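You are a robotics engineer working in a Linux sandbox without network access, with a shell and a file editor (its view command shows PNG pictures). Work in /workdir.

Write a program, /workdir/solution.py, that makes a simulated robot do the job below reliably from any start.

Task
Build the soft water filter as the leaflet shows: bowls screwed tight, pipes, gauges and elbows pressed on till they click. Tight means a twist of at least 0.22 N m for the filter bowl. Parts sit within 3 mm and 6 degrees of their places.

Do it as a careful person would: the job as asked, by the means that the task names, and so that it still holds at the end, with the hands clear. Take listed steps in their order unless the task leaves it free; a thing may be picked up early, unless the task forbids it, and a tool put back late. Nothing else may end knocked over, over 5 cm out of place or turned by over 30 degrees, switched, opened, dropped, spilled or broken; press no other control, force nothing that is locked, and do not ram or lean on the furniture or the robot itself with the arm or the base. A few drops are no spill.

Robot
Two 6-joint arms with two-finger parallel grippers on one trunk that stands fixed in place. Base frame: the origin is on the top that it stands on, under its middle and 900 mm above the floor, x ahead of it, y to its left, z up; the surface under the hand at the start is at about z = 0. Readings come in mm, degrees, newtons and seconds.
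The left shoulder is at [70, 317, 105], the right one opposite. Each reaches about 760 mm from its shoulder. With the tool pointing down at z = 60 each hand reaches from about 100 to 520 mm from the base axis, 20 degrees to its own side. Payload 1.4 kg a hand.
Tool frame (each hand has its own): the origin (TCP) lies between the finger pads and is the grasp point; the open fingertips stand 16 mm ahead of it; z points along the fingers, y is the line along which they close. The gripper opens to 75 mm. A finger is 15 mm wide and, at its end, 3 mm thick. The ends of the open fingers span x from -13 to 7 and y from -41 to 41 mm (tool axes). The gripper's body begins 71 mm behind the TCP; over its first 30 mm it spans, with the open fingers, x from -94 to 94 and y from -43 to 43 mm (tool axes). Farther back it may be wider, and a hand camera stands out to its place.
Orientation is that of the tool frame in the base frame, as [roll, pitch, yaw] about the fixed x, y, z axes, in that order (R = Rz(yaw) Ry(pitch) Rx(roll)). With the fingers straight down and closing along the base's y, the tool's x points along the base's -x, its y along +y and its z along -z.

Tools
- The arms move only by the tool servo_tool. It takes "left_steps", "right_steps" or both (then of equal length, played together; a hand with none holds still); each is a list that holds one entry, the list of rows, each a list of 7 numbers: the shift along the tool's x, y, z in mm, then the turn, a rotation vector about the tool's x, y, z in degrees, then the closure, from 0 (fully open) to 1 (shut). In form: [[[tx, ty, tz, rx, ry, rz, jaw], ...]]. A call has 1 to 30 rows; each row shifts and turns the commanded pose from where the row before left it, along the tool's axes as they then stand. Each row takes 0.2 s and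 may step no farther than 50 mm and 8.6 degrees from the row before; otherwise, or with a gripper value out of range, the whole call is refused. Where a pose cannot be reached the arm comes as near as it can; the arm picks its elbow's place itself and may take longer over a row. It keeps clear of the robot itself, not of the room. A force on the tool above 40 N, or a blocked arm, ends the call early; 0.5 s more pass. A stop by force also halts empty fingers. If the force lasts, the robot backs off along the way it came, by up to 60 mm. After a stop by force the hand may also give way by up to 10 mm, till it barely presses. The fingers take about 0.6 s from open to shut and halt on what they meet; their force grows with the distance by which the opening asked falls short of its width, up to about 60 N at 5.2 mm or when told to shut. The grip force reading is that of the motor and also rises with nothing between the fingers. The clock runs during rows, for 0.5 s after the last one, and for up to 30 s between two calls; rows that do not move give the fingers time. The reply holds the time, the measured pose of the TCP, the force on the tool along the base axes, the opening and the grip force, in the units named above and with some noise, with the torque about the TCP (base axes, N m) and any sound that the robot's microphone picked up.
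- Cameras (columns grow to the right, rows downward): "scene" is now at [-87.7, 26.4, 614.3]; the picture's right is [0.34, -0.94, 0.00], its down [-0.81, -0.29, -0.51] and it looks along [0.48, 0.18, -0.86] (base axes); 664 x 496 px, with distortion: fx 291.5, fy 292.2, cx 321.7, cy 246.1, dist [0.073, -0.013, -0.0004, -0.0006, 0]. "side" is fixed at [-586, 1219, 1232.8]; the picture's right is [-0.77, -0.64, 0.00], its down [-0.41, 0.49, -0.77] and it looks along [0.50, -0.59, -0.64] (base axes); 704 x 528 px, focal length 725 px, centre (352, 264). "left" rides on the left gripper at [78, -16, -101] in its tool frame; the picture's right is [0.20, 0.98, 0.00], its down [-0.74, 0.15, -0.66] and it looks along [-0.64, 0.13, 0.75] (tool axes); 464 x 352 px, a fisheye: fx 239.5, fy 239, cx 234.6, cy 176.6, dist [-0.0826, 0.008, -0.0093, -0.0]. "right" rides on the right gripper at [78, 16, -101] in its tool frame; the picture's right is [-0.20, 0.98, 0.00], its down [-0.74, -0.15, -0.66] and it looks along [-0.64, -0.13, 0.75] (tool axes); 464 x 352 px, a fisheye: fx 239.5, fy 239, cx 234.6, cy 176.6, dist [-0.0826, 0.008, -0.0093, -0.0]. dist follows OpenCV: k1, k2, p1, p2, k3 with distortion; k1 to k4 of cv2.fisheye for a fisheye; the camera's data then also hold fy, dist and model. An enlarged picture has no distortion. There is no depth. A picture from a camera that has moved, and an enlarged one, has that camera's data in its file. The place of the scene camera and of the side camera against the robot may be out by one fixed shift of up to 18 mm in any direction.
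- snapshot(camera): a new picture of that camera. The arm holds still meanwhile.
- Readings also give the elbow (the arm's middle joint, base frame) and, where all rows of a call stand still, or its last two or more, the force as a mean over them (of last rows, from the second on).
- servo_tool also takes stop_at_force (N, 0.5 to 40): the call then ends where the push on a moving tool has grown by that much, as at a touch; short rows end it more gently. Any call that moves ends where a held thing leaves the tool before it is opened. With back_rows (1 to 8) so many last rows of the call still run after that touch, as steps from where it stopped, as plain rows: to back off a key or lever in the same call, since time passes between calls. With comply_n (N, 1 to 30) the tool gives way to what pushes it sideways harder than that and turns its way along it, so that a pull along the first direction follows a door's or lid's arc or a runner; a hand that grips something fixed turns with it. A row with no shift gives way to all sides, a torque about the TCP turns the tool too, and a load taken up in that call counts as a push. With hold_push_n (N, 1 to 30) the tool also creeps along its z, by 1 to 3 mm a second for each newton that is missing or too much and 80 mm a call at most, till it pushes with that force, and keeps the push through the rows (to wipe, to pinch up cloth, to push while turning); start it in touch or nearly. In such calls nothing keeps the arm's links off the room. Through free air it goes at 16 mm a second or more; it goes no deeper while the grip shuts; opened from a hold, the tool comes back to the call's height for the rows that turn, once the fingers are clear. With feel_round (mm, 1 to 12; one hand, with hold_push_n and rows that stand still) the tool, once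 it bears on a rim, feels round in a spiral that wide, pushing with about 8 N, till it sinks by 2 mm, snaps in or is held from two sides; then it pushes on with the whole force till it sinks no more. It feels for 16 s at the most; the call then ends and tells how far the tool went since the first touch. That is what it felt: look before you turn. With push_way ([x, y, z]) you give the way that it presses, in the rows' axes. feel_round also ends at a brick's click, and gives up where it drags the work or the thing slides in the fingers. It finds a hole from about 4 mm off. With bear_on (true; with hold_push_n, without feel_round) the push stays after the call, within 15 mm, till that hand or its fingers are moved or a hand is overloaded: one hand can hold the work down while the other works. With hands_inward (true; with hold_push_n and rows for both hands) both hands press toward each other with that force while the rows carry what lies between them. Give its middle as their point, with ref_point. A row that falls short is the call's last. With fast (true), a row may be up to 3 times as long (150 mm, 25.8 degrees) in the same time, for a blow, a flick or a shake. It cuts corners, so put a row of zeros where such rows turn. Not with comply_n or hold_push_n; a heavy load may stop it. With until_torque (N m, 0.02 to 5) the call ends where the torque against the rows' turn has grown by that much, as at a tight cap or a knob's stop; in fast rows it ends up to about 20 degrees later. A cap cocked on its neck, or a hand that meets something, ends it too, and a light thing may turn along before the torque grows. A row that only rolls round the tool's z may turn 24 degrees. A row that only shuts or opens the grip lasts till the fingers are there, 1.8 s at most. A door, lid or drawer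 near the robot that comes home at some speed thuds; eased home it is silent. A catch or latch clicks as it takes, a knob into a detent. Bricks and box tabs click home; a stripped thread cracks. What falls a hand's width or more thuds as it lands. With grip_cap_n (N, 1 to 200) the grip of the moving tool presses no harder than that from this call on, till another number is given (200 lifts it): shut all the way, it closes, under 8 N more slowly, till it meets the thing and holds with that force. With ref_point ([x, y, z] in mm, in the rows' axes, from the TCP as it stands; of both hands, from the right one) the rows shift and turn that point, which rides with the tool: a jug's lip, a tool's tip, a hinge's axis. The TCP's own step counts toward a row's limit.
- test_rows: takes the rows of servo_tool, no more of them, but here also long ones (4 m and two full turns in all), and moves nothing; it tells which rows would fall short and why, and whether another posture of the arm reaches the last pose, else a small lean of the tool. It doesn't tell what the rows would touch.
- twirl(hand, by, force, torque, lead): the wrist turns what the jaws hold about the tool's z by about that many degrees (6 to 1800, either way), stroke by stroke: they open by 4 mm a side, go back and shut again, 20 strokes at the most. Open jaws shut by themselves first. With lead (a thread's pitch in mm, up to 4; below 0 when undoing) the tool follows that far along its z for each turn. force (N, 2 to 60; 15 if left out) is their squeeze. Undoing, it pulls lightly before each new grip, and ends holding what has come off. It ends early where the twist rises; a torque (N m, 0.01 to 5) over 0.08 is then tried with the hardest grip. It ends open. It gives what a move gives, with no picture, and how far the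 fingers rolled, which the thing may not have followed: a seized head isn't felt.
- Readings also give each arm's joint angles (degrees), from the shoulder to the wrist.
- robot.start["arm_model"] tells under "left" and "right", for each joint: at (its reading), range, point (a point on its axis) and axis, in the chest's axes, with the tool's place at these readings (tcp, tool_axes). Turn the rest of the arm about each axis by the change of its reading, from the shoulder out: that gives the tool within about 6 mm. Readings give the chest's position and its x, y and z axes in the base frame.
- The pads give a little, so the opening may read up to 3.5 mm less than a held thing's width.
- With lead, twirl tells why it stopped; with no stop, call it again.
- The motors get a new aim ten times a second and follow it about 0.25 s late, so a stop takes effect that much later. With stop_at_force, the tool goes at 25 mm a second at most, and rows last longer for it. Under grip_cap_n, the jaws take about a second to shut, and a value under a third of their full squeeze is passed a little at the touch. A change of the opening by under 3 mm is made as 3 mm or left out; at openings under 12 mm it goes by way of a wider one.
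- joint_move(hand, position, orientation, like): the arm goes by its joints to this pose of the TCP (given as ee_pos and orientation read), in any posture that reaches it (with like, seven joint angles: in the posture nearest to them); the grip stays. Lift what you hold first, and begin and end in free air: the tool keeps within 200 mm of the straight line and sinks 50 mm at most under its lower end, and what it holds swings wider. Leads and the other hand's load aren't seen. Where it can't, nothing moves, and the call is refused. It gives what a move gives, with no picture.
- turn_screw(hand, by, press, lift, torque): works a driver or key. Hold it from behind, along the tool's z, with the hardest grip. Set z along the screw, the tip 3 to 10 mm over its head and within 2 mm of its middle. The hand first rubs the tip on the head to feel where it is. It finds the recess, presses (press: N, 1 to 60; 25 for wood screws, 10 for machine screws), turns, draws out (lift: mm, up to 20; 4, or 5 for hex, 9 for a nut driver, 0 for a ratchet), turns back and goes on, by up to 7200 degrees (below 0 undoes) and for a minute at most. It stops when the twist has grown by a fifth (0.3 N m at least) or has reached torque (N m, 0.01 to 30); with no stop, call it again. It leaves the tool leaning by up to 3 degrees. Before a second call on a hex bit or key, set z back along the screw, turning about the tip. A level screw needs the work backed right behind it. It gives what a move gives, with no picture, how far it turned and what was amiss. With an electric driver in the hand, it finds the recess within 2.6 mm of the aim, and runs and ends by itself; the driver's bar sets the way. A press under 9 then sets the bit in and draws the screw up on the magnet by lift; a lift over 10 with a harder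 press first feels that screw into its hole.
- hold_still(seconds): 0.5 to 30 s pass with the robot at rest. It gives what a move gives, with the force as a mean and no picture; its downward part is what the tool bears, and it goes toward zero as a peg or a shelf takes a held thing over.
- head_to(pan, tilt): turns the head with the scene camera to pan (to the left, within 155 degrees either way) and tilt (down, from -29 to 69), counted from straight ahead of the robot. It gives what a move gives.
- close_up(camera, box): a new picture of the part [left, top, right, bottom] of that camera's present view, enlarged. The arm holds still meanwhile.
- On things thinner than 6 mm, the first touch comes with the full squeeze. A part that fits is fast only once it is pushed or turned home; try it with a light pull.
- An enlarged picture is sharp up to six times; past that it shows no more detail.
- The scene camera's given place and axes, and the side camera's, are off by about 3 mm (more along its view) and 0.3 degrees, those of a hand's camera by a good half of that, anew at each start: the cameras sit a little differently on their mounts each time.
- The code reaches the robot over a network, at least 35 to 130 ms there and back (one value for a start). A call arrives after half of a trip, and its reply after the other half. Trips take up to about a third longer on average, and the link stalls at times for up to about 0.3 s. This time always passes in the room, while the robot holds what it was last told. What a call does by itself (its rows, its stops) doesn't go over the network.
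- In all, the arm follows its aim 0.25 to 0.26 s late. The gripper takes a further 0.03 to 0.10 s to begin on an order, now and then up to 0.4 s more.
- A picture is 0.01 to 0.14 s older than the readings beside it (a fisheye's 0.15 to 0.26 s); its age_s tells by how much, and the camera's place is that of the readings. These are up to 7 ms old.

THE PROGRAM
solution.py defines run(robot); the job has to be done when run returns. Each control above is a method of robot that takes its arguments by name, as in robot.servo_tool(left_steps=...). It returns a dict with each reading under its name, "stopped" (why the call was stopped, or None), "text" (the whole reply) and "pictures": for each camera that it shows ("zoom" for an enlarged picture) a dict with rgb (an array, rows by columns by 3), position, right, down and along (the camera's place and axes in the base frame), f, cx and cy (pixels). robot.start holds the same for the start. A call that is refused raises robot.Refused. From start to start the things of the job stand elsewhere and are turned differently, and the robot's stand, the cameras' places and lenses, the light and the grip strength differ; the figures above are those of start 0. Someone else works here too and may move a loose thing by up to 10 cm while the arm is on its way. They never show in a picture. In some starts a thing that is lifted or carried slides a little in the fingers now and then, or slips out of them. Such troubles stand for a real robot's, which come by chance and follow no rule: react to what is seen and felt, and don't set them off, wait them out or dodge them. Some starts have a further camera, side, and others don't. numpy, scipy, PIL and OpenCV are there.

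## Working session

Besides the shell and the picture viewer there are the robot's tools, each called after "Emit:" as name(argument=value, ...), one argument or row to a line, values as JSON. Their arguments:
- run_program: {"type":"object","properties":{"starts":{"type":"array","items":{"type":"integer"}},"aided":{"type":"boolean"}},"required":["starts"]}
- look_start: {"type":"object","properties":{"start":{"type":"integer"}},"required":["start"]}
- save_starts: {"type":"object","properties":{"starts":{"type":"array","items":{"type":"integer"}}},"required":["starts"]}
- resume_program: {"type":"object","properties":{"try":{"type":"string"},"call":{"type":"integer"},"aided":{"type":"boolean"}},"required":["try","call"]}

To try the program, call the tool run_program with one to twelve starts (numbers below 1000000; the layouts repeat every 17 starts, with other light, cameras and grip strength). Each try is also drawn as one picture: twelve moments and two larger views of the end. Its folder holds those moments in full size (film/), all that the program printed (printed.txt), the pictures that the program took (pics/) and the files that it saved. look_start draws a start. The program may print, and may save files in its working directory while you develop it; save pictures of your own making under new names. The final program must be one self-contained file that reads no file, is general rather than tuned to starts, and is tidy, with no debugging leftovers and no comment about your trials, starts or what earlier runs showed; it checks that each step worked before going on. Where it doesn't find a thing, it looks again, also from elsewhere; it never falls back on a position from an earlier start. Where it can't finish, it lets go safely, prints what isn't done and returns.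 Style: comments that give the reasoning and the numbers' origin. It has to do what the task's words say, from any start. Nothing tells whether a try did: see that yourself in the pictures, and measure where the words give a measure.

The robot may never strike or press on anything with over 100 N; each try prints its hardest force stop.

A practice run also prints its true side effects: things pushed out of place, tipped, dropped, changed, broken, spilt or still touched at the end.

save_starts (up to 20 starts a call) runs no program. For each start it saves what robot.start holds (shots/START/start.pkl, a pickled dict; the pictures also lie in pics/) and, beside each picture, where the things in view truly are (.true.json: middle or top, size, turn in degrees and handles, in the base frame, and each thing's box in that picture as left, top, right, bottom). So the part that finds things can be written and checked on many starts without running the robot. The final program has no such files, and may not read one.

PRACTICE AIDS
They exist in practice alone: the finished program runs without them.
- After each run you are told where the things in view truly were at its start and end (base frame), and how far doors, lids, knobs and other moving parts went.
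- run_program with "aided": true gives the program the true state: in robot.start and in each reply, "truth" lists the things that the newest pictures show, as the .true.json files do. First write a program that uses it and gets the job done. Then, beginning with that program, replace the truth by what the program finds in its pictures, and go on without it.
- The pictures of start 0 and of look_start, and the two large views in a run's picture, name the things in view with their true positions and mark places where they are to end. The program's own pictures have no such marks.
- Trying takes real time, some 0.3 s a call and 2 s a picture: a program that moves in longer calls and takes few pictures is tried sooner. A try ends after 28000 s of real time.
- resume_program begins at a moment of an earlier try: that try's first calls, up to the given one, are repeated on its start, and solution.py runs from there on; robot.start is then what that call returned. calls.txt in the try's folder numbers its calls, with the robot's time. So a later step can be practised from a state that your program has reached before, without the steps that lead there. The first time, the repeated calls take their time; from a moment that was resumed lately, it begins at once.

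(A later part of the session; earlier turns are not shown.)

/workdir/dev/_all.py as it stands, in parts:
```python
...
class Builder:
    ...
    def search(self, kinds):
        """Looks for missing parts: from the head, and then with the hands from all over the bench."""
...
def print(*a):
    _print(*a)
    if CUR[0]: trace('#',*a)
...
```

```bash
cd /workdir/dev/src; cat b_shapes.py
```

```text
# ---------------------------------------------------------------------------
# Shapes. Sizes were measured on enlarged pictures of the kit and the gripper.
# ---------------------------------------------------------------------------

class Solid:
    """A convex body, for telling what is hidden and what is in the way."""

    def __init__(self, points):
        self.points = np.asarray(points, float)
        self.hull = ConvexHull(self.points)
        planes = np.unique(self.hull.equations.round(4), axis=0)
        self.normals, self.offsets = planes[:, :3].T, planes[:, 3]

    def skin(self, spacing=5.0):
        """Points along the body's edges."""
        ends = self.points[self.hull.simplices[:, [[0, 1], [1, 2], [2, 0]]].reshape(-1, 2)]
        points = np.vstack([np.linspace(a, b, int(np.linalg.norm(b - a) / spacing) + 2) for a, b in ends])
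        return points[np.unique((points // spacing), axis=0, return_index=True)[1]]

    def distance(self, points):
        """Never more than the true distance; negative inside."""
        return (points @ self.normals + self.offsets).max(-1)

    def hides(self, eye, points, margin):
        """Which lines of sight pass through the body, grown by the margin."""
        near = eye @ self.normals + self.offsets - margin
        fall = near - (points @ self.normals + self.offsets - margin)
        fall[np.abs(fall) < 1e-9] = 1e-9
        crossing = near / fall
        enters = np.where(fall > 0, crossing, 0).max(-1)
        return enters < np.where(fall < 0, crossing, 1).min(-1).clip(max=1)


def circle(count):
    angles = np.linspace(0, 2 * np.pi, count, endpoint=False)
    return np.c_[np.cos(angles), np.sin(angles), 0 * angles]


def box(x, y, z):
    return Solid(list(itertools.product(x, y, z)))


def drum(profile, frame=np.eye(4)):
    """The convex body that (radius, height) pairs sweep about the frame's z."""
    return Solid(apply(frame, np.vstack([r * circle(20) + z * UP for r, z in profile])))


def edges(points, along, outward, colour):
    """Edge samples, one a row: place, direction, the side away from `colour`, its number."""
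    rows = np.empty((len(points), 10))
    rows[:, :3], rows[:, 3:6], rows[:, 6:9] = points, along, outward
    rows[:, 9] = list(COLOURS).index(colour)
    return rows


class Lathe:
    """A turned surface. The profile runs up its outside as (radius, height, colour from here on).

    A change of colour shows as an edge inside the outline.
    """

    def __init__(self, profile, frame=np.eye(4), count=48, closed=False):
        self.frame, self.count, self.closed = frame, count, closed
        self.corners = np.array([corner[:2] for corner in profile], float)
        self.colours = [corner[2] for corner in profile]
        runs = np.roll(self.corners, -1, 0) - self.corners
        self.lengths, self.runs = np.linalg.norm(runs, axis=1), unit(runs)
        self.faces = len(profile) - (not closed)

    def solid(self):
        return drum([corner for corner in self.corners if corner[0]], self.frame)

    def outline(self, eye):
        """The edges seen from the eye, before asking what hides them."""
        eye = apply(inverse(self.frame), eye)
        radial, rows = circle(self.count), []
        around = np.cross(UP, radial)
        for i in range(self.faces):
            (r, z), (dr, dz), colour = self.corners[i], self.runs[i], self.colours[i]
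            if dz > 0.3 and self.lengths[i] > 2:
                # Where the line of sight grazes this cone.
                cosine = (r + dr * (eye[2] - z) / dz) / (np.hypot(*eye[:2]) + 1e-9)
                count = int(np.clip(self.lengths[i] * self.count / 60, 2, 20))
                runs = (np.arange(count)[:, None] + 0.5) * self.lengths[i] / count
                for side in (-1, 1) if abs(cosine) < 1 else ():
                    angle = heading(eye) * RAD + side * np.arccos(cosine)
                    out = np.array([np.cos(angle), np.sin(angle), 0])
                    along = dr * out + dz * UP
                    rows.append(edges(r * out + z * UP + runs * along, along, out, colour))
            if r == 0 or not (i or self.closed):
                continue
            # The rim between this face and the one before it.
            (br, bz), before = self.runs[i - 1], self.colours[i - 1]
            points = r * radial + z * UP
            lower, upper = bz * radial - br * UP, dz * radial - dr * UP
            sees_lower = ((eye - points) * lower).sum(1) > 0
            sees_upper = ((eye - points) * upper).sum(1) > 0
            convex = br * dz - bz * dr > 1e-6
            onward = (br + dr) * radial + (bz + dz) * UP
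            for chosen, outward, inside in (
                    (sees_lower & ~sees_upper & convex, lower + upper, before),
                    (sees_upper & ~sees_lower & convex, lower + upper, colour),
                    (sees_lower & sees_upper & (before != colour), -onward, colour)):
                rows.append(edges(points[chosen], around[chosen], outward[chosen], inside))
        rows = np.vstack(rows)
        rows[:, :9] = (rows[:, :9].reshape(-1, 3) @ self.frame[:3, :3].T).reshape(-1, 9)
        rows[:, :3] += self.frame[:3, 3]
        return rows


class Shape:
    """A part: its origin is the middle of its mouth, with z up when it is fitted.

    core: points that show the part's colour from wherever they are seen.
    period: the turn about z after which it looks the same, 0 if it is round.
    """

    def __init__(self, colour, lathes, solids, core, period=0, opaque=True):
        self.colour, self.lathes, self.solids, self.core = colour, lathes, solids, core
        self.period, self.opaque = period, opaque
        self.skin = np.vstack([solid.skin() for solid in solids])
        self.corners = np.vstack([solid.points for solid in solids])
        self.height = self.corners[:, 2].max()
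        self.middle = self.height / 2 * UP
        self.radius = np.linalg.norm(self.corners - self.middle, axis=1).max()

    def outline(self, eye):
        rows = np.vstack([lathe.outline(eye) for lathe in self.lathes])
        for solid in self.solids if self.opaque else ():
            rows = rows[~solid.hides(eye, rows[:, :3], -0.25)]
        return rows


def tube(radius, low, high, chamfer, colour):
    """The profile of a chamfered cylinder."""
    return [(0, low, colour), (radius - chamfer, low, colour), (radius, low + chamfer, colour),
            (radius, high - chamfer, colour), (radius - chamfer, high, colour), (0, high, colour)]


def body(profile, frame=np.eye(4)):
    return drum([corner[:2] for corner in profile if corner[0]], frame)


def hoops(radius, heights, count=6):
    return np.vstack([radius * circle(count) + z * UP for z in heights])


def make_ring():
    section = (26.75, 2.5) + 2.58 * (circle(8) @ turn(22.5 * UP))[:, :2]
    lathe = Lathe([(*corner, "red") for corner in section], count=64, closed=True)
    return Shape("red", [lathe], [drum([(29, 0), (29, 5)])], hoops(26.7, [2.5], 24), opaque=False)


def make_cartridge(colour):
    foot, head = tube(18.95, 0, 5, 1, colour), tube(18.95, 70, 75, 1, colour)
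    side = [(18.4, 5, colour), (18.4, 70, colour)]
    return Shape(colour, [Lathe(foot[:4]), Lathe(side), Lathe(head[2:])],
                 [body(tube(18.5, 0, 75, 0.8, colour))], hoops(14, [4, 26, 49, 71]))


def make_bowl():
    collar = [(0, 0, "navy"), (27.9, 0, "navy"), (28.3, 0.4, "navy"), (28.3, 11.5, "navy")]
    glass = [(27.5, 11.5, "glass"), (27.5, 79, "glass")]
    cap = [(0, 79.2, "navy"), (28, 79.2, "navy"), (28, 88, "navy"), (24, 92, "navy"), (0, 92, "navy")]
    return Shape("navy", [Lathe(collar), Lathe(glass), Lathe(cap)],
                 [body(collar), body(glass), body(cap)], np.vstack([hoops(23, [86], 12), hoops(10, [86])]))


def make_gauge():
    socket, case = tube(8.9, 0, 16, 0.6, "brass"), tube(16.9, 20, 36, 1.5, "steel")
    case.insert(5, (14.85, 36, "white"))
    return Shape("white", [Lathe(socket[:4]), Lathe(case)],
                 [drum([(9, 0), (9, 20)]), body(case)], np.vstack([hoops(11, [36], 12), hoops(5, [36])]))


def make_post(height, colour, y=0):
    """An upright of a pipe."""
    profile = [(0, 0), (8.45, 0), (8.95, 0.5), (8.95, height - 1), (7.95, height), (0, height)]
    return Lathe([(*corner, colour) for corner in profile], pose(y * Y_AXIS))


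def make_link():
    bar = Lathe(tube(6.95, -8, 8, 0, "grey")[2:4], pose((0, 0, 23), turn((-90, 0, 0))))
    lathes = [make_post(32, "grey", -16), make_post(32, "grey", 16), bar]
    core = np.vstack([hoops(6, [4, 16, 28], 4) + y * Y_AXIS for y in (-16, 16)] + [hoops(4, [23], 4)])
    return Shape("grey", lathes, [lathe.solid() for lathe in lathes], core, period=180)


def make_elbow(colour):
    """The spout points along y."""
    spout = Lathe(tube(5.5, 7, 24, 0.6, colour)[2:], pose((0, 0, 25), turn((-90, 0, 0))))
    lathes = [make_post(34, colour), spout]
    core = np.vstack([hoops(6, [4, 16, 30], 4)] + [hoops(2, [25], 3) + y * Y_AXIS for y in (15, 20)])
    return Shape(colour, lathes, [lathe.solid() for lathe in lathes], core, period=360)


class BlockShape:
    """The origin is the middle of the top; x points to the necks and y to the inlet."""

    colour = "white"
    THICKNESS, FILLET = 30, 5.2
    NECKS = [np.array([32., y, 0]) for y in (90, 0, -90)]  # sediment, carbon, resin
    NECK_HEIGHT, SPIGOT_HEIGHT = 13, 22
    NIPPLES = [np.array([-46., y, 0]) for y in (140, 98, 60, 28, -28, -60, -98, -140)]
    NIPPLE_HEIGHT = 13.6

    def __init__(self):
        nipple = [(3.9, 0, "brass"), (3.9, self.NIPPLE_HEIGHT - 1.4, "brass"),
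                  (2.5, self.NIPPLE_HEIGHT, "brass"), (0, self.NIPPLE_HEIGHT, "brass")]
        self.lathes = [Lathe([(5, 0, "white")] + nipple, pose(at), 20) for at in self.NIPPLES]
        self.slab = box((-70, 70), (-160, 160), (-self.THICKNESS, 0))
        self.studs = [body(nipple, pose(at)) for at in self.NIPPLES]
        for at in self.NECKS:
            self.studs += [drum([(23.2, 0), (23.2, self.NECK_HEIGHT)], pose(at)),
                           drum([(5, 0), (5, self.SPIGOT_HEIGHT)], pose(at))]
        self.skin = np.vstack([solid.skin() for solid in [self.slab] + self.studs])
        # For hiding, the slab is lower, so that it doesn't hide what lies on it.
        self.solids = [box((-70, 70), (-160, 160), (-self.THICKNESS, -4))] + self.studs
        self.core = np.array(list(itertools.product((-60, -28, 60), range(-148, 149, 37), [0])), float)
        rows, radial = [], circle(24)
        for neck in self.NECKS:
            label = np.array([-7.8, neck[1], 0])
            for side in (-1, 1):
                rows.append(edges(label + side * 5.45 * X_AXIS + np.outer(range(-24, 25, 4), Y_AXIS),
                                  Y_AXIS, -side * X_AXIS, "white"))
                rows.append(edges(label + side * 25.9 * Y_AXIS + np.outer(range(-4, 5, 2), X_AXIS),
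                                  X_AXIS, -side * Y_AXIS, "white"))
            rows.append(edges(neck + 20.35 * radial + self.NECK_HEIGHT * UP,
                              np.cross(UP, radial), -radial, "white"))
        self.marks = np.vstack(rows)

    def outline(self, eye):
        rows = [self.marks] + [lathe.outline(eye) for lathe in self.lathes]
        for out, along, half, length in ((X_AXIS, Y_AXIS, 70, 150), (Y_AXIS, X_AXIS, 160, 60)):
            for outward in (out, -out):
                # The line of sight grazes the rounded edge, unless it sees the side below.
                axis = outward * (half - self.FILLET) - self.FILLET * UP
                normal = unit(np.cross(along, axis - eye))
                normal *= np.sign(normal @ outward)
                if normal[2] > 0.05:
                    runs = np.outer(range(-length, length + 1, 6), along)
                    rows.append(edges(axis + self.FILLET * normal + runs, along, normal, "white"))
        rows = np.vstack(rows)
        for solid in self.studs:
            rows = rows[~solid.hides(eye, rows[:, :3], -0.25)]
        return rows


# A ring comes on a rack of two short bars, which stick out from under it.
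RACK_HEIGHT = 7
RACK = np.vstack([box((side * 19, side * 33), (-4, 4), (0, RACK_HEIGHT)).skin(3) for side in (1, -1)])


class Fingertips:
    """The outline of the open fingers as their own camera sees them, in tool axes."""

    def __init__(self):
        back, rows = np.arange(1.5, 24, 1.5), []  # distances from the tip
        for mirror in np.array([(1, 1, 1), (1, -1, 1)]):
            inner = np.c_[-3 - 1.05 * back + 0.009 * back ** 2, 37.5 + 0 * back, 16 - back]
            outer = np.c_[7.5 + 0 * back, 39.87 + 0.18 * back, 16 - back]
            tip = np.array([(7, y, 15.7) for y in (38.2, 38.5, 38.8, 39.1)])
            rows += [edges(inner * mirror, (1, 0, 1), (-1, 0, 1), "black"),
                     edges(outer * mirror, mirror * (0, -0.18, 1), mirror * Y_AXIS, "black"),
                     edges(tip * mirror, Y_AXIS, UP, "black")]
        self.rows = np.vstack(rows)

    def outline(self, _eye):
        return self.rows


# A finger's cross-sections: (z, x of its back, x of its front, its thickness), in tool axes.
FINGER = [(16, -3, 7, 3), (-4, -23, 8, 7), (-24, -42, 9, 14), (-44, -70, 10, 23), (-62, -94, 11, 28)]
FINGER_SOLIDS = [Solid([(x, y, z) for z, back, front, thickness in pair
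                        for x in (back, front) for y in (0, thickness)])
                 for pair in zip(FINGER, FINGER[1:])]
# The palm, the wrist's barrel, and the camera on its stalk, which stands to either side.
BODY_SOLIDS = [box((-94, 12), (-45, 45), (-100, -60)), box((-78, -10), (-34, 34), (-240, -100)),
               box((-10, 70), (-24, 24), (-135, -105)), box((62, 96), (-32, 32), (-126, -88))]
# The camera's line of sight to the grasp point, ending short of what is held.
SIGHT = Solid([(78, y, -101) for y in (-16, 16)] + [(x, y, -20) for x in (12, 40) for y in (-22, 22)])


def finger_frames(tool, opening):
    return [tool @ pose((0, side * opening / 2, 0), np.diag([1., side, 1])) for side in (1, -1)]


def hand_solids(tool, opening):
    """The gripper as (pose, solids) pairs."""
    return [(frame, FINGER_SOLIDS) for frame in finger_frames(tool, opening)] + [(tool, BODY_SOLIDS)]


def finger_solids(tool, opening):
    """What the hand's own camera sees of the gripper."""
    return hand_solids(tool, opening)[:2] + [(tool, BODY_SOLIDS[:1])]
```

```bash
cd /workdir/dev/src; cat c_vision.py; cat ../wrap.py; cat ../e8.py; cat ../e10.py
```

```text
# ---------------------------------------------------------------------------
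# Vision: fitting a shape's outline to pictures
# ---------------------------------------------------------------------------

# Colours once the block is balanced to grey: the middle and half the range of log(R/G),
# the same of log(B/G), and the least and the most brightness (0 to 255).
COLOURS = {
    "red": (1.0, 0.3, -0.3, 0.2, 25, 255),
    "orange": (0.53, 0.15, -0.76, 0.28, 45, 255),
    "brass": (0.38, 0.2, -0.6, 0.35, 20, 255),
    "green": (-0.7, 0.35, -0.64, 0.25, 25, 255),
    "blue": (-0.52, 0.35, 0.57, 0.2, 35, 255),
    "navy": (-0.33, 0.22, 0.33, 0.15, 12, 110),
    "glass": (0, 0.2, 0, 0.25, 30, 190),
    "white": (0.02, 0.07, -0.03, 0.09, 110, 255),
    "grey": (0, 0.05, 0.02, 0.07, 40, 160),
    "black": (0.02, 0.12, -0.01, 0.12, 0, 45),
    "board": (0.2, 0.13, -0.22, 0.17, 15, 170),
    "steel": (0.12, 0.2, -0.15, 0.25, 35, 255),
}


def likeness(rgb, colour):
    """How well pixels match a colour, from 0 to 1."""
    red, red_range, blue, blue_range, least, most = COLOURS[colour]
    logs = np.log(np.maximum(rgb, 0) + 8)  # the 8 calms the noise of dark pixels
    level = np.log(np.maximum(rgb, 0).mean(-1) + 8)
    dim = np.maximum(np.log(least + 8) - level, level - np.log(most + 8)).clip(min=0)
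    off = (((logs[..., 0] - logs[..., 1] - red) / red_range) ** 2
           + ((logs[..., 2] - logs[..., 1] - blue) / blue_range) ** 2 + (dim / 0.15) ** 2)
    return 1 / (1 + (off / 2) ** 2)


def sample(image, pixels):
    """Reads an image at a two-dimensional array of pixel positions."""
    pixels = pixels.astype(np.float32)
    return cv2.remap(image, pixels[..., 0], pixels[..., 1], cv2.INTER_LINEAR,
                     borderMode=cv2.BORDER_REPLICATE)


def camera_pose(picture):
    """The camera's pose as the robot reports it (its axes come rounded)."""
    left, _, right = np.linalg.svd(np.array([picture[k] for k in ("right", "down", "along")]).T)
    return pose(picture["position"], left @ right)


class View:
    """A picture together with the best estimate of its camera's pose."""

    def __init__(self, picture, frame, balance=1.0):
        self.picture, self.frame, self.balance = picture, frame, balance
        self.image = cv2.GaussianBlur((picture["rgb"] * balance).astype(np.float32), (0, 0), 0.8)
        self.size = np.array(self.image.shape[1::-1])

    def project(self, points):
        data = self.picture
        x, y, z = np.moveaxis(apply(inverse(self.frame), points), -1, 0)
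        if data.get("model") == "fisheye":
            radius = np.hypot(x, y) + 1e-9
            angle = np.arctan2(radius, z).clip(max=1.35)  # the polynomial folds back further out
            scale = angle * np.polyval([*data["dist"][::-1], 1], angle ** 2) / radius
            x, y = x * scale, y * scale
        else:
            x, y = x / np.maximum(z, 1), y / np.maximum(z, 1)
            if "dist" in data:
                k1, k2, p1, p2, k3 = data["dist"]
                square = np.minimum(x * x + y * y, 3)
                scale = 1 + square * (k1 + square * (k2 + square * k3))
                x, y = (x * scale + 2 * p1 * x * y + p2 * (square + 2 * x * x),
                        y * scale + 2 * p2 * x * y + p1 * (square + 2 * y * y))
        pixels = np.stack([data["f"] * x + data["cx"], data.get("fy", data["f"]) * y + data["cy"]], -1)
        return pixels - 0.5  # the camera's data count from the first pixel's corner

    def shows(self, points, border=4):
        pixels = self.project(points)
        ahead = unit(points - self.frame[:3, 3]) @ self.frame[:3, 2]
        # The fisheye's image circle ends 60 degrees off its axis.
        return ((pixels > border) & (pixels < self.size - border)).all(-1) & (ahead > 0.52)


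def hidden(eye, points, bodies, margin=1.5):
    """Which points lie behind any of the (pose, solids) pairs."""
    result = np.zeros(len(points), bool)
    for frame, solids in bodies:
        back = np.linalg.inv(frame)
        local_eye, local = apply(back, eye), apply(back, points)
        for solid in solids:
            result |= solid.hides(local_eye, local, margin)
    return result


class Outline:
    """A shape's visible edge samples in one view, and how they move with its pose."""

    def __init__(self, view, frame, rows):
        rows = rows[view.shows(apply(frame, rows[:, :3]))]
        self.view, self.rows, self.colours = view, rows, rows[:, 9].astype(int)
        points = apply(frame, rows[:, :3])
        self.pixels = view.project(points)
        slope = np.stack([view.project(points + 0.1 * axis) - self.pixels for axis in np.eye(3)], -1) * 10
        along = np.einsum("nij,nj->ni", slope, rows[:, 3:6] @ frame[:3, :3].T)
        outward = np.einsum("nij,nj->ni", slope, rows[:, 6:9] @ frame[:3, :3].T)
        normals = unit(along[:, ::-1] * (-1, 1))
        self.normals = normals * np.sign((normals * outward).sum(1, keepdims=True))
        self.scale = np.linalg.norm(slope, axis=(1, 2)) / np.sqrt(2)  # pixels per mm
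        self.motion = np.concatenate([slope, np.cross((points - frame[:3, 3])[:, None], slope) * RAD], -1)

    def match(self, rgb):
        """The likeness of readings (one row a sample) to each sample's own colour."""
        result = np.zeros(rgb.shape[:-1])
        for number in np.unique(self.colours):
            chosen = self.colours == number
            result[chosen] = likeness(rgb[chosen], list(COLOURS)[number])
        return result

    def rough_step(self, covariance):
        """The step within the covariance that best lays the outline over edges of its colours.

        Each sample scores a grid of shifts once; thousands of poses then cost one look-up each.
        """
        view, half = self.view, 16
        drift = np.sqrt(np.einsum("nij,jk,nik->n", self.motion, covariance, self.motion) / 2)
        cell = max(1.0, 3 * np.median(drift) / half)
        image = cv2.GaussianBlur(view.image, (0, 0), 0.6 * cell)
        grid = np.stack(np.meshgrid(*[np.arange(-half, half + 1)] * 2, indexing="ij"), -1).reshape(-1, 2)
        keep = slice(None, None, len(self.pixels) // 250 + 1)
        part = self.subset(keep)
        places = part.pixels[:, None] + cell * grid
        across = max(2, 1.5 * cell) * part.normals[:, None]
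        inner, outer = sample(image, places - across), sample(image, places + across)
        contrast = np.linalg.norm(inner - outer, axis=-1)
        inside, outside = part.match(inner), part.match(outer)
        scores = contrast / (contrast + 25) * (0.3 + 0.7 * inside) + 0.5 * (inside - outside)
        root, random = np.linalg.cholesky(covariance), np.random.default_rng(0)
        motion = part.motion @ root / cell
        tries, rows = random.normal(0, 1.3, (3000, 6)), np.arange(len(scores))
        for width in (0.5, 0.3, 0.2, 0.1, 0.05):
            cells = np.rint(np.tensordot(tries, motion, (1, 2))).astype(int).clip(-half, half) + half
            merit = scores[rows, cells[..., 0] * (2 * half + 1) + cells[..., 1]].mean(1)
            best = tries[np.argsort(0.004 * (tries ** 2).sum(1) - merit)[:15]]
            tries = np.vstack([best, np.repeat(best, 60, 0) + random.normal(0, width, (900, 6))])
        return root @ best[0]

    def subset(self, chosen):
        part = object.__new__(Outline)
        part.__dict__ = {name: value if name == "view" else value[chosen]
                         for name, value in self.__dict__.items()}
        return part

    def nearest_edges(self, reach):
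        """For each sample the best edge within reach (mm): offset (pixels), weight, colour match."""
        reach = np.maximum(reach * self.scale, 1.6)[:, None]
        half = 2 * int(reach.max() + 4)
        offsets = np.arange(-half, half + 1) / 2
        rgb = sample(self.view.image, self.pixels[:, None] + offsets[:, None] * self.normals[:, None])
        contrast = np.linalg.norm(np.roll(rgb, 2, 1) - np.roll(rgb, -2, 1), axis=-1)
        inside = np.roll(self.match(rgb), 5, 1)
        before, after = np.roll(contrast, 1, 1), np.roll(contrast, -1, 1)
        peak = (contrast >= before) & (contrast > after) & (np.abs(offsets) <= reach)
        # A contrast of 6 levels over two pixels is the least that stands out from the grain.
        merit = peak * (contrast > 6) * contrast / (contrast + 20) * (0.3 + 0.7 * inside)
        best = (np.arange(len(rgb)), (merit * np.exp(-(offsets / reach) ** 2)).argmax(1))
        bend = np.minimum(before - 2 * contrast + after, -1e-6)[best]
        offset = offsets[best[1]] + 0.5 * np.clip((before - after)[best] / (2 * bend), -0.5, 0.5)
        return offset, np.minimum(1, 2 * merit[best]), inside[:, half]


class Fit:
    """A shape's pose in a view, given a guess and its covariance, and the bodies that may hide it.

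    frame, covariance: the result. information: what the picture alone tells.
    support: the share of the visible outline that lies on edges; colour: that has its colour;
    seen: the share of the outline that is visible at all.
    """

    def __init__(self, view, shape, guess, covariance, bodies=(), rough=True):
        self.view, self.shape, self.bodies = view, shape, bodies
        self.frame, self.covariance, self.information = guess, covariance, np.zeros((6, 6))
        self.support = self.colour = self.seen = self.quality = self.count = 0
        line = self.outline()
        if not line:
            return
        if rough:
            self.frame = nudged(guess, line.rough_step(covariance))
        for reach in (3, 2, 1.2, 0.8, 0.6):
            line = self.outline()
            if not line:
                return
            offset, weight, colour = line.nearest_edges(reach)
            motion, scale = np.einsum("ni,nij->nj", line.normals, line.motion), line.scale
            # An edge is placed to 0.3 pixels, the model to 0.1 mm. Neighbours err alike, so all
            # the samples together count as no more than 40. Blur can also swell the whole outline,
            # which would pass for nearness: that swelling is a seventh unknown.
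            noise = np.hypot(0.3, 0.1 * scale)
            motion = np.c_[motion, 0.5 * noise]
            prior = np.eye(7)
            prior[:6, :6] = np.linalg.inv(covariance)
            trust = weight * min(1, 40 / len(weight)) / noise ** 2
            strayed, step = np.r_[difference(self.frame, guess), 0], np.zeros(7)
            for width in np.array([0.6, 0.4, 0.25, 0.25]) * reach:
                share = trust / (1 + ((offset - motion @ step) / np.maximum(width * scale, noise)) ** 2) ** 2
                normal = motion.T * share @ motion + prior
                step = np.linalg.solve(normal, motion.T * share @ offset - prior @ strayed)
            self.frame = nudged(self.frame, step[:6])
        self.covariance = np.linalg.inv(normal)[:6, :6]
        self.information = np.linalg.inv(self.covariance) - prior[:6, :6]
        on_edge = (weight > 0.15) & (np.abs(offset - motion @ step) < np.maximum(0.9, 0.35 * scale))
        self.support, self.colour, self.count = on_edge.mean(), colour.mean(), on_edge.sum()
        self.quality = self.support * (0.3 + 0.7 * self.colour) * min(1, self.seen / 0.5)

    def outline(self):
        """The visible outline at the present pose, or None if it is too short to go by."""
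        eye = self.view.frame[:3, 3]
        rows = self.shape.outline(apply(inverse(self.frame), eye))
        visible = rows[~hidden(eye, apply(self.frame, rows[:, :3]), self.bodies)]
        line = Outline(self.view, self.frame, visible)
        self.seen = len(line.rows) / len(rows)
        return line if len(line.rows) >= 12 else None


def best_fit(view, shape, guesses, covariance, bodies):
    """The best supported of the fits from several guesses; one that shows little counts less."""
    return max((Fit(view, shape, guess, covariance, bodies) for guess in guesses),
               key=lambda fit: fit.support * min(1, fit.count / 30))


class Ground:
    """A view laid onto level planes, so that a shape's colour can be sought everywhere at once."""

    def __init__(self, view, low, high, cell=2.0):
        self.view, self.cell, self.pixels, self.layers = view, cell, {}, {}
        self.grid = np.stack(np.meshgrid(np.arange(low[0], high[0], cell), np.arange(low[1], high[1], cell),
                                         [0], indexing="ij"), -1)[:, :, 0]
        self.image = cv2.GaussianBlur(view.image, (0, 0), 0.8)
        self.matches = {}

    def layer(self, height, colour):
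        """The likeness to a colour of what is seen in line with each cell."""
        height = 3 * round(height / 3)
        if height not in self.pixels:
            points = self.grid + height * UP
            self.pixels[height] = self.view.project(points).astype(np.float32), self.view.shows(points, 1)
        if colour not in self.matches:
            self.matches[colour] = likeness(self.image, colour).astype(np.float32)
        if (height, colour) not in self.layers:
            pixels, shown = self.pixels[height]
            self.layers[height, colour] = sample(self.matches[colour], pixels) * shown
        return self.layers[height, colour]

    def spots(self, shape, rests, size):
        """Poses at which the shape's core has its colour and the surroundings don't, best first.

        rests: its possible poses at x = y = 0. size: the width of the surroundings.
        """
        best, which = np.zeros(self.grid.shape[:2], np.float32), np.zeros(self.grid.shape[:2], int)
        for number, rest in enumerate(rests):
            score = sum(np.roll(self.layer(z, shape.colour), (-round(x / self.cell), -round(y / self.cell)), (0, 1))
                        for x, y, z in apply(rest, shape.core)) / len(shape.core)
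            score = cv2.blur(score, (3, 3)) - 0.8 * cv2.blur(score, (int(size / self.cell),) * 2)
            which[score > best] = number
            best = np.maximum(best, score)
        apart = np.ones((int(size / self.cell / 4) * 2 + 1,) * 2)
        cells = np.argwhere((best == cv2.dilate(best, apart)) & (best > 0.22))
        cells = sorted(map(tuple, cells), key=lambda cell: -best[cell])
        return [pose(self.grid[cell]) @ rests[which[cell]] for cell in cells]


SHAPES = {
    "ring": make_ring(),
    "sediment cartridge": make_cartridge("white"),
    "carbon cartridge": make_cartridge("black"),
    "resin cartridge": make_cartridge("orange"),
    "bowl": make_bowl(),
    "link pipe": make_link(),
    "gauge": make_gauge(),
    "inlet elbow": make_elbow("blue"),
    "outlet elbow": make_elbow("green"),
}
BLOCK, FINGERTIPS = BlockShape(), Fingertips()




# ---- dev wrapper
import pickle, time, traceback
np.set_printoptions(precision=1,suppress=True,linewidth=220)
Fit.__str__=lambda f:'s%.2f c%.2f v%.2f q%.2f n%d'%(f.support,f.colour,f.seen,f.quality,f.count)
TR=[]; CUR=[None]; LEVEL=[1]
def trace(*a,level=1):
    R=CUR[0]; s=' '.join('%.1f'%x if isinstance(x,(float,np.floating)) and abs(x)>=1 else '%.2f'%x if isinstance(x,(float,np.floating)) else str(x) for x in a)
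    if R is None:
        if level<=LEVEL[0]: print(s)
        return
    TR.append(('%4d '%(len(R.log)-1))+('~' if level>1 else ' ')+s)
    for x in a:
        if isinstance(x,Fit): R.fits.append((len(R.log)-1,s,[(R.index.get(id(v.picture)),v.frame) for v in [x.view]],next((k for k,v in SHAPES.items() if v is x.shape),'block' if x.shape is BLOCK else 'tips'),x.frame,x.guess,x.prior,[(fr,next((k for k,v in ALLSOL().items() if v is so),'palm')) for fr,so in x.bodies]))
def ALLSOL(): return {**{k:v.solids for k,v in SHAPES.items()},'block':BLOCK.solids,'finger':FINGER_SOLIDS}
_init=Fit.__init__
def _finit(s,views,shape,guess,covariance,*a,**k): s.guess,s.prior=guess,covariance; _init(s,views,shape,guess,covariance,*a,**k)
Fit.__init__=_finit
class Logger:
    def __init__(s,robot): s._r=robot; s.start=robot.start; s.Refused=robot.Refused; s.log=[('start',{},robot.start,{})]; s.fits=[]; s.index={}; CUR[0]=s
    def __getattr__(s,name):
        def f(**k):
            r=getattr(s._r,name)(**k); s.log.append((name,k,r,{}))
            for c,p in r.get('pictures',{}).items(): s.index[id(p)]=(len(s.log)-1,c)
            extra=[l for l in r['text'].split('\n') if not l.startswith(('left_','right_','chest','head pan','clock','left joints','right joints')) and 'times; it has' not in l and l!='taken']
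            if extra or r.get('stopped'): trace('   !',name,r.get('stopped'),extra)
            return r
        return f
    def note(s,**k): s.log[-1][3].update(k)
    def save(s):
        for e in s.log:
            for p in e[2].get('pictures',{}).values():
                if 'rgb' in p: p['png']=cv2.imencode('.jpg',p.pop('rgb'),[cv2.IMWRITE_JPEG_QUALITY,97,cv2.IMWRITE_JPEG_SAMPLING_FACTOR,cv2.IMWRITE_JPEG_SAMPLING_FACTOR_444])[1]
        pickle.dump(s.log,open('log.pkl','wb')); pickle.dump(s.fits,open('fits.pkl','wb')); open('trace.txt','w').write('\n'.join(TR)+'\n')
_print=print
def print(*a):
    _print(*a)
    if CUR[0]: trace('#',*a)
_run=globals().get('run')
def run(robot):
    R=Logger(robot); t=time.process_time()
    try: (globals().get('main') or _run)(R)
    except Exception: traceback.print_exc(); trace(traceback.format_exc())
    _print('cpu %.0f'%(time.process_time()-t)); R.save()
import io
def _named(): return {**{'s_'+k:v for k,v in SHAPES.items()},'BLOCK':BLOCK}
def checkpoint(B,tag,*extra):
    R=CUR[0]; ids={id(v):k for k,v in _named().items()}; ids[id(R)]='robot'; ids[id(R.start)]='start'
    ids.update({id(v):'c_'+k for k,v in globals().items() if isinstance(v,type) and v.__module__==__name__})
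    class P(pickle.Pickler):
        def persistent_id(s,o): return ids.get(id(o)) or ('img' if isinstance(o,np.ndarray) and o.size>100000 and o.ndim==3 else None)
    n=len(R.log)-1+getattr(R,'_first',0) if '_first' in R.__dict__ else len(R.log)-1
    P(open('ck_%s.pkl'%tag.replace(' ','_'),'wb')).dump((n,B,*extra)); trace('  checkpoint',tag,n)
def restore(R,run,tag):
    import glob
    class U(pickle.Unpickler):
        def persistent_load(s,k): return R if k=='robot' else R.start if k=='start' else np.zeros((352,464,3),np.uint8) if k=='img' else globals()[k[2:]] if k[:2]=='c_' else _named()[k]
    o=U(open(glob.glob('/workdir/runs/%s/ck_%s.pkl'%(run,tag.replace(' ','_')))[0],'rb')).load(); R._first=o[0]; return o[1] if len(o)==2 else o[1:]
Builder.ATTEMPTS=4
def main(R):
    B=Builder(R); B.prepare(); b=B.bench; np.set_printoptions(precision=1)
    for seat in (b.seats[9],b.seats[11],b.seats[14]):
        B.fetch(seat); B.carry(seat); arm=seat.plan.arm
        for off in ((2.2,0),(-2.2,0),(0,2.2),(0,-2.2),(2.5,2.5)):
            goal=B.aim(seat,seat.entry+3)
            aside=nudged(goal,np.r_[off,0,0,0,0]); arm.settle(raised(aside,seat.entry+1.5))
            f=lambda: (arm.tool@arm.held-goal@arm.held)[:3,3]
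            p0=f(); t0=arm.reading['clock']
            arm.feel()
            trace('FEEL',p0,f(),arm.reading[arm.side+'_force'],arm.reading['clock']-t0,difference(arm.tool,goal)[3:])
            if arm.clicks: break
            arm.move(raised(arm.tool,seat.entry+5-f()[2]),5); trace('   up',f(),arm.reading[arm.side+'_force'])
        if not arm.clicks: B.set_on(seat)
        else: seat.part=arm.part; B.release(arm); arm.move(raised(arm.tool,40))
        arm.clicks=0
```

```bash
cd /workdir/dev; cat t36.py; cat sub.py; cat tr.sh; ls /workdir/runs | tail -20; df -h /workdir | tail -1; nproc; free -g
```

```text
from lib import *
import re
rows=[]; inn=[]
for d in sorted(glob.glob('/workdir/runs/02[67]_*')):
    run,st=int(d.split('/')[-1][:3]),d.split('start')[1]; L=load(run,st); T=open(d+'/trace.txt').read().split('\n'); seat=''; off=None; began=False
    for l in T:
        if 'SEAT' in l: seat=re.search(r'SEAT (.*?) (left|right)',l); side=seat[2]; seat=seat[1]; began=True; pitch=re.search(r'pitch (\d+)',l)[1]
        if ' offset ' in l: off=np.array(re.search(r'\[(.*)\]',l)[1].split(),float); c0=int(l.split()[0])
        if began and re.match(r' *\d+ +block',l) and float(l.split(' s')[1][:4])>.75:
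            v=np.array(re.search(r'\[(.*)\]',l)[1].split(),float); inn.append((np.linalg.norm(v[:2]),abs(v[2]),abs(v[5]),st,l[:90]))
        if ' entered ' in l and ('link' in seat or 'gauge' in seat or 'elbow' in seat):
            c=int(l.split()[0]); e,h=map(float,l.split()[2:4])
            if c==c0+1:
                p0=[L[k][2][side+'_ee_pos'] for k in range(c0,0,-1) if side+'_ee_pos' in L[k][2]][0]; p1=L[c][2][side+'_ee_pos']; dd=np.subtract(p1,p0)
                rows.append((seat,st,pitch,h<e-2.5,off,dd,L[c][2][side+'_force']))
for s in sorted({r[0] for r in rows}):
    R=[r for r in rows if r[0]==s]; print(s,len(R),'ok',sum(r[3] for r in R),'drift ok mean',np.mean([r[5] for r in R if r[3]],0),'sd',np.std([r[5] for r in R if r[3]],0))
    for r in R:
        if not r[3]: print('     ',*r[1:])
inn.sort(key=lambda r:-r[0]); print(len(inn)); [print(r[3:]) for r in inn[:14]]
inn.sort(key=lambda r:-r[2]); [print(r[3:]) for r in inn[:7]]
def sub(p,*pairs):
    p='/workdir/dev/'+('src/' if p[1]=='_' else '')+p; s=open(p).read()
    for a,b in zip(pairs[::2],pairs[1::2]):
        assert s.count(a)==1,(p,a,s.count(a)); s=s.replace(a,b)
    open(p,'w').write(s)
#!/bin/bash
# tr.sh RUN START [from] [to]
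f=$(ls -d /workdir/runs/$(printf %03d $1)_start$2)/trace.txt
grep -v '^ *[0-9]* ~' $f | awk -v a=${3:-0} -v b=${4:-99999} '($1+0>=a && $1+0<=b) || $1+0==0' | cut -c1-200
026_start36
026_start37
026_start38
026_start39
026_start40
026_start41
026_start47
026_start50
027_start42
027_start43
027_start44
027_start45
027_start46
027_start48
027_start49
027_start51
027_start58
027_start64
028_start44
029_start44
/dev/vda        252G  5.3G   76G   7% /
2
               total        used        free      shared  buff/cache   available
Mem:               3           0           3           0           0           3
Swap:              0           0           0
```

```bash
cd /workdir/dev; for s in 42 43 44 46 48 49 51 58 64; do echo "== $s"; ./tr.sh 27 $s | awk '/SEAT/{if(n)printf "%s:%d ",nm,n; n=0; nm=$3"_"$4} / entered /{n++} END{printf "%s:%d\n",nm,n}'; done; ./tr.sh 27 44 880 1010 | grep -E "entered|offset|SEAT|lowered|pressed|#"
```

```text
== 42
resin_cartridge:1 carbon_cartridge:1 sediment_cartridge:2 resin_bowl:1 carbon_bowl:1 sediment_bowl:1 first_link:2 second_link:2 inlet_gauge:1 outlet_gauge:5 inlet_elbow:1 outlet_elbow:1
== 43
resin_cartridge:1 carbon_cartridge:1 sediment_cartridge:1 resin_bowl:1 carbon_bowl:1 sediment_bowl:1 first_link:1 second_link:1 inlet_gauge:1 outlet_gauge:1 inlet_elbow:1 outlet_elbow:1
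== 44
resin_cartridge:2 carbon_cartridge:1 sediment_cartridge:1 resin_bowl:1 carbon_bowl:1 sediment_bowl:1 first_link:18 second_link:1 inlet_gauge:4 outlet_gauge:2 inlet_elbow:1 outlet_elbow:5
== 46
resin_cartridge:1 carbon_cartridge:1 sediment_cartridge:1 resin_bowl:1 carbon_bowl:1 sediment_bowl:1 first_link:1 second_link:1 inlet_gauge:1 outlet_gauge:1 inlet_elbow:1 outlet_elbow:1
== 48
resin_cartridge:1 carbon_cartridge:1 sediment_cartridge:1 resin_bowl:1 carbon_bowl:1 sediment_bowl:1 first_link:1 second_link:1 inlet_gauge:1 outlet_gauge:2 inlet_elbow:1 outlet_elbow:1
== 49
resin_cartridge:1 carbon_cartridge:1 sediment_cartridge:1 resin_bowl:1 carbon_bowl:1 sediment_bowl:1 first_link:2 second_link:2 inlet_gauge:4 outlet_gauge:1 inlet_elbow:1 outlet_elbow:3
== 51
resin_cartridge:1 carbon_cartridge:1 sediment_cartridge:1 resin_bowl:1 carbon_bowl:1 sediment_bowl:1 first_link:4 second_link:1 inlet_gauge:1 outlet_gauge:1 inlet_elbow:1 outlet_elbow:1
== 58
resin_cartridge:1 carbon_cartridge:1 sediment_cartridge:1 resin_bowl:1 carbon_bowl:1 sediment_bowl:1 sediment_bowl:1 first_link:1 second_link:1 inlet_gauge:1 outlet_gauge:1 inlet_elbow:1 outlet_elbow:1
== 64
resin_cartridge:1 carbon_cartridge:1 sediment_cartridge:1 resin_bowl:1 carbon_bowl:1 sediment_bowl:1 first_link:4 second_link:2 inlet_gauge:1 outlet_gauge:1 inlet_elbow:1 outlet_elbow:5
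 882    offset [ 0.2 -0.2  0. ]
 888    entered 13.6 13.4 [-2.3, 0.8, 9.4]
 891    offset [-0.4  1.8 -1.8]
 897    offset [ 0.4 -0.5  0.6]
 903    entered 13.6 13.5 [-1.5, -0.9, 8.2]
 906    offset [ 0.   1.  -2.3]
 913    offset [ 0.2 -0.6  0.2]
 917    entered 13.6 13.0 [-2.3, -0.2, 9.7]
 920    offset [-0.6  0.2 -2.5]
 924    entered 13.6 12.3 [-1.2, 1.0, 7.3]
 927    offset [-0.6 -0.7 -1.1]
 930    offset [ 0.3 -0.9  0.4]
 935    entered 13.6 13.2 [-0.8, -0.2, 9.9]
 938    offset [-1.  -1.5 -2.1]
 942    offset [-0.5 -0.3 -0.9]
 946    entered 13.6 13.3 [-1.9, -0.6, 8.8]
 949    offset [-0.4 -0.2 -1. ]
 954    entered 13.6 13.6 [-1.3, 1.4, 8.6]
 955  # first link pipe: the link pipe does not go on
 960    offset [-1.  -0.3 19.8]
 963    offset [-0.1 -0.9 -0.2]
 964    entered 13.6 10.5 [0.6, 0.0, 0.8]
 967    offset [ 0.2 -1.3 -1.4]
 970    offset [ 0.1 -0.6  0. ]
 971    entered 13.6 13.3 [-2.2, 1.1, 5.9]
 974    offset [-0.4  0.1 -0.8]
 976    entered 13.6 13.7 [-0.5, 0.4, 7.9]
 979    offset [-0.9  0.4 -1.4]
 984    offset [0.7 0.2 0.3]
 987    entered 13.6 6.5 [-0.3, -0.4, 0.7]
 988    lowered 0 [0.4 0.1 1.3] [0.0, 0.9, 2.6]
 989    pressed 8 [-0.6  0.4  0.2] [0.8, -0.3, 11.0] 49.0
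 990    pressed 12 [-1.   0.2 -0.2] [0.1, 0.6, 13.8] 49.0
 991    pressed 16 [-2.3  1.2 -1.8] [-0.1, 0.0, 14.3] 49.0
 992    pressed 20 [-3.5  1.2 -2.5] [0.8, 0.9, 18.0] 49.0
 998  SEAT second link pipe right [ 399.8 -156.2   14.7] pitch 30 yaw -1.5 -1.3 cost 0.52 0.64 1.7
```

```bash
cd /workdir/runs; grep -H -E "slipped|does not show in" 0[12]*/trace.txt | cut -c1-160 | head -30; echo; grep -H " held " 02[3-7]*/trace.txt | python3 -c "
import sys,re,numpy as np
for l in sys.stdin:
    v=np.array(re.search(r'\[(.*?)\]',l)[1].split(),float)
    if np.linalg.norm(v[:3])>4.5 or np.abs(v[3:]).max()>9: print(l[:170].rstrip())
"; ls 027_start44 | head -40; grep -H thud 02[3-7]*/trace.txt | cut -c1-200 | head
```

```text
026_start35/trace.txt:1037  # inlet elbow: the inlet elbow does not show in the fingers
026_start37/trace.txt: 996  # inlet elbow: the inlet elbow does not show in the fingers
026_start37/trace.txt:1031  # inlet elbow: the inlet elbow does not show in the fingers
026_start37/trace.txt:1038  # inlet elbow: the inlet elbow does not show in the fingers
026_start38/trace.txt:1102  # inlet elbow: the inlet elbow does not show in the fingers
026_start38/trace.txt:1110  # inlet elbow: the inlet elbow does not show in the fingers
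026_start38/trace.txt:1118  # inlet elbow: the inlet elbow does not show in the fingers
026_start40/trace.txt:1005  # inlet elbow: the inlet elbow does not show in the fingers

023_start26/trace.txt:1070    held gauge [ 0.4  0.5 -7.5  1.7 -1.5 -0.1] [18.3  0.1 41.1] s0.98 c0.84 v0.81 q0.87 n124
023_start32/trace.txt:1103    held inlet elbow [-0.8 -4.7  2.6 -4.2  0.9  3.3] [15.3 -0.8 23.3] s0.77 c0.74 v0.74 q0.63 n79
026_start34/trace.txt: 175    held resin cartridge [  1.    0.4 -17.    0.2  -1.   -0.9] [19.4  0.8 79.8] s0.96 c0.85 v0.82 q0.86 n76
026_start35/trace.txt: 996    held inlet elbow [ 0.9 -5.4  1.   3.1 -1.5  1.8] [16.3 -1.  21.8] s0.65 c0.08 v0.64 q0.23 n39
026_start35/trace.txt:1011    held inlet elbow [-0.6  6.7 -1.6 -0.5  1.7 -2.1] [ 9.2  0.4 29.7] s0.67 c0.11 v0.45 q0.22 n28
026_start35/trace.txt:1019    held inlet elbow [-0.3  5.9 -1.3 -0.1  0.2 -0.2] [ 5.8  1.  33.6] s0.59 c0.11 v0.49 q0.22 n27
026_start37/trace.txt: 983    held inlet elbow [-0.6  7.  -1.3  2.1  0.4 -0.2] [ 8.5  0.6 31.4] s0.61 c0.09 v0.47 q0.21 n27
026_start37/trace.txt:1000    held inlet elbow [ 0.5 -5.6  1.1  0.5 -0.  -0.2] [11.9  0.1 27.6] s1.00 c0.66 v0.56 q0.76 n53
026_start40/trace.txt:  80    held ring [-2.6  3.4  4.1  7.8  1.3 -6.8] [ 2.3 25.3  9.7] s0.91 c0.85 v0.77 q0.82 n90
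026_start40/trace.txt:1019    held inlet elbow [-0.8  2.2 -5.   0.9  0.5 -0.3] [15.8  0.7 30.3] s0.62 c0.11 v0.65 q0.24 n38
026_start41/trace.txt: 405    held sediment cartridge [ -3.6  -0.5 -12.3  -0.8   5.4   0.9] [46.8  0.  59.1] s0.62 c0.12 v0.81 q0.24 n48
026_start41/trace.txt: 409    held sediment cartridge [ 4.2  0.3 11.1  0.3 -5.  -0.3] [36.1  0.5 54. ] s1.00 c0.12 v0.75 q0.38 n72
calls.txt
ck_carbon_bowl.pkl
ck_carbon_cartridge.pkl
ck_carbon_sealing_ring.pkl
ck_first_link_pipe.pkl
ck_inlet_elbow.pkl
ck_inlet_gauge.pkl
ck_outlet_elbow.pkl
ck_outlet_gauge.pkl
ck_resin_bowl.pkl
ck_resin_cartridge.pkl
ck_resin_sealing_ring.pkl
ck_second_link_pipe.pkl
ck_sediment_bowl.pkl
ck_sediment_cartridge.pkl
ck_sediment_sealing_ring.pkl
film
film.png
fits.pkl
log.pkl
pics
printed.txt
solution.py
trace.txtTraceback (most recent call last):
  File "<string>", line 4, in <module>
    v=np.array(re.search(r'\[(.*?)\]',l)[1].split(),float)
ValueError: could not convert string to float: "'stopped"
```

```bash
cd /workdir/runs; grep -H -E "^ *[0-9]+ +!" 02[2-7]*/trace.txt | sed -E 's/^([^:]*): *[0-9]+ +! //' | cut -c1-170 | sed -E 's/[0-9.]+/N/g' | sort | uniq -c | sort -rn | head -30; echo;  grep -H -E "^ *[0-9]+ +!" 02[2-7]*/trace.txt | grep -v -E "snap|click|short by" | cut -c1-260 | head -20;  grep -H -E "^ *[0-9]+ +held " 027*/trace.txt | python3 -c "
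import sys,re,numpy as np
for l in sys.stdin:
    v=np.array(re.search(r'\[(.*?)\]',l)[1].split(),float)
    if np.linalg.norm(v[:3])>4.5 or np.abs(v[3:]).max()>9: print(l[:170].rstrip())
"
```

```text
    110 servo_tool None ['heard: snap']
      4 servo_tool None ['left hand out of reach, approached as far as the arm can: row N (row N: joint N at its end (N is at the shoulder); short by N mm and N degrees)']
      3 servo_tool stopped in row N (left hand): the held thing left the tool; the commanded pose is now the measured one ['stopped in row N (left hand): the held thing left the 
      3 servo_tool None ["left hand out of reach, approached as far as the arm can: row N (row N: the arm would meet the robot's body; short by N mm and N degrees)"]

026_start47/trace.txt: 274     ! servo_tool stopped in row 8 (left hand): the held thing left the tool; the commanded pose is now the measured one ['stopped in row 8 (left hand): the held thing left the tool; the commanded pose is now the measured one']
026_start47/trace.txt: 483     ! servo_tool stopped in row 8 (left hand): the held thing left the tool; the commanded pose is now the measured one ['stopped in row 8 (left hand): the held thing left the tool; the commanded pose is now the measured one']
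026_start47/trace.txt: 696     ! servo_tool stopped in row 7 (left hand): the held thing left the tool; the commanded pose is now the measured one ['stopped in row 7 (left hand): the held thing left the tool; the commanded pose is now the measured one']
027_start42/trace.txt: 645    held bowl [ -1.7   0.9 -13.7   0.1  -1.   -0.3] [65.1  0.4 73. ] s0.82 c0.75 v0.93 q0.68 n112
027_start58/trace.txt:  83    held ring [-2.6  3.9  1.5  1.3 -0.2 -1.4] [ 3.3 25.3 11.8] s0.95 c0.93 v0.77 q0.90 n94
```

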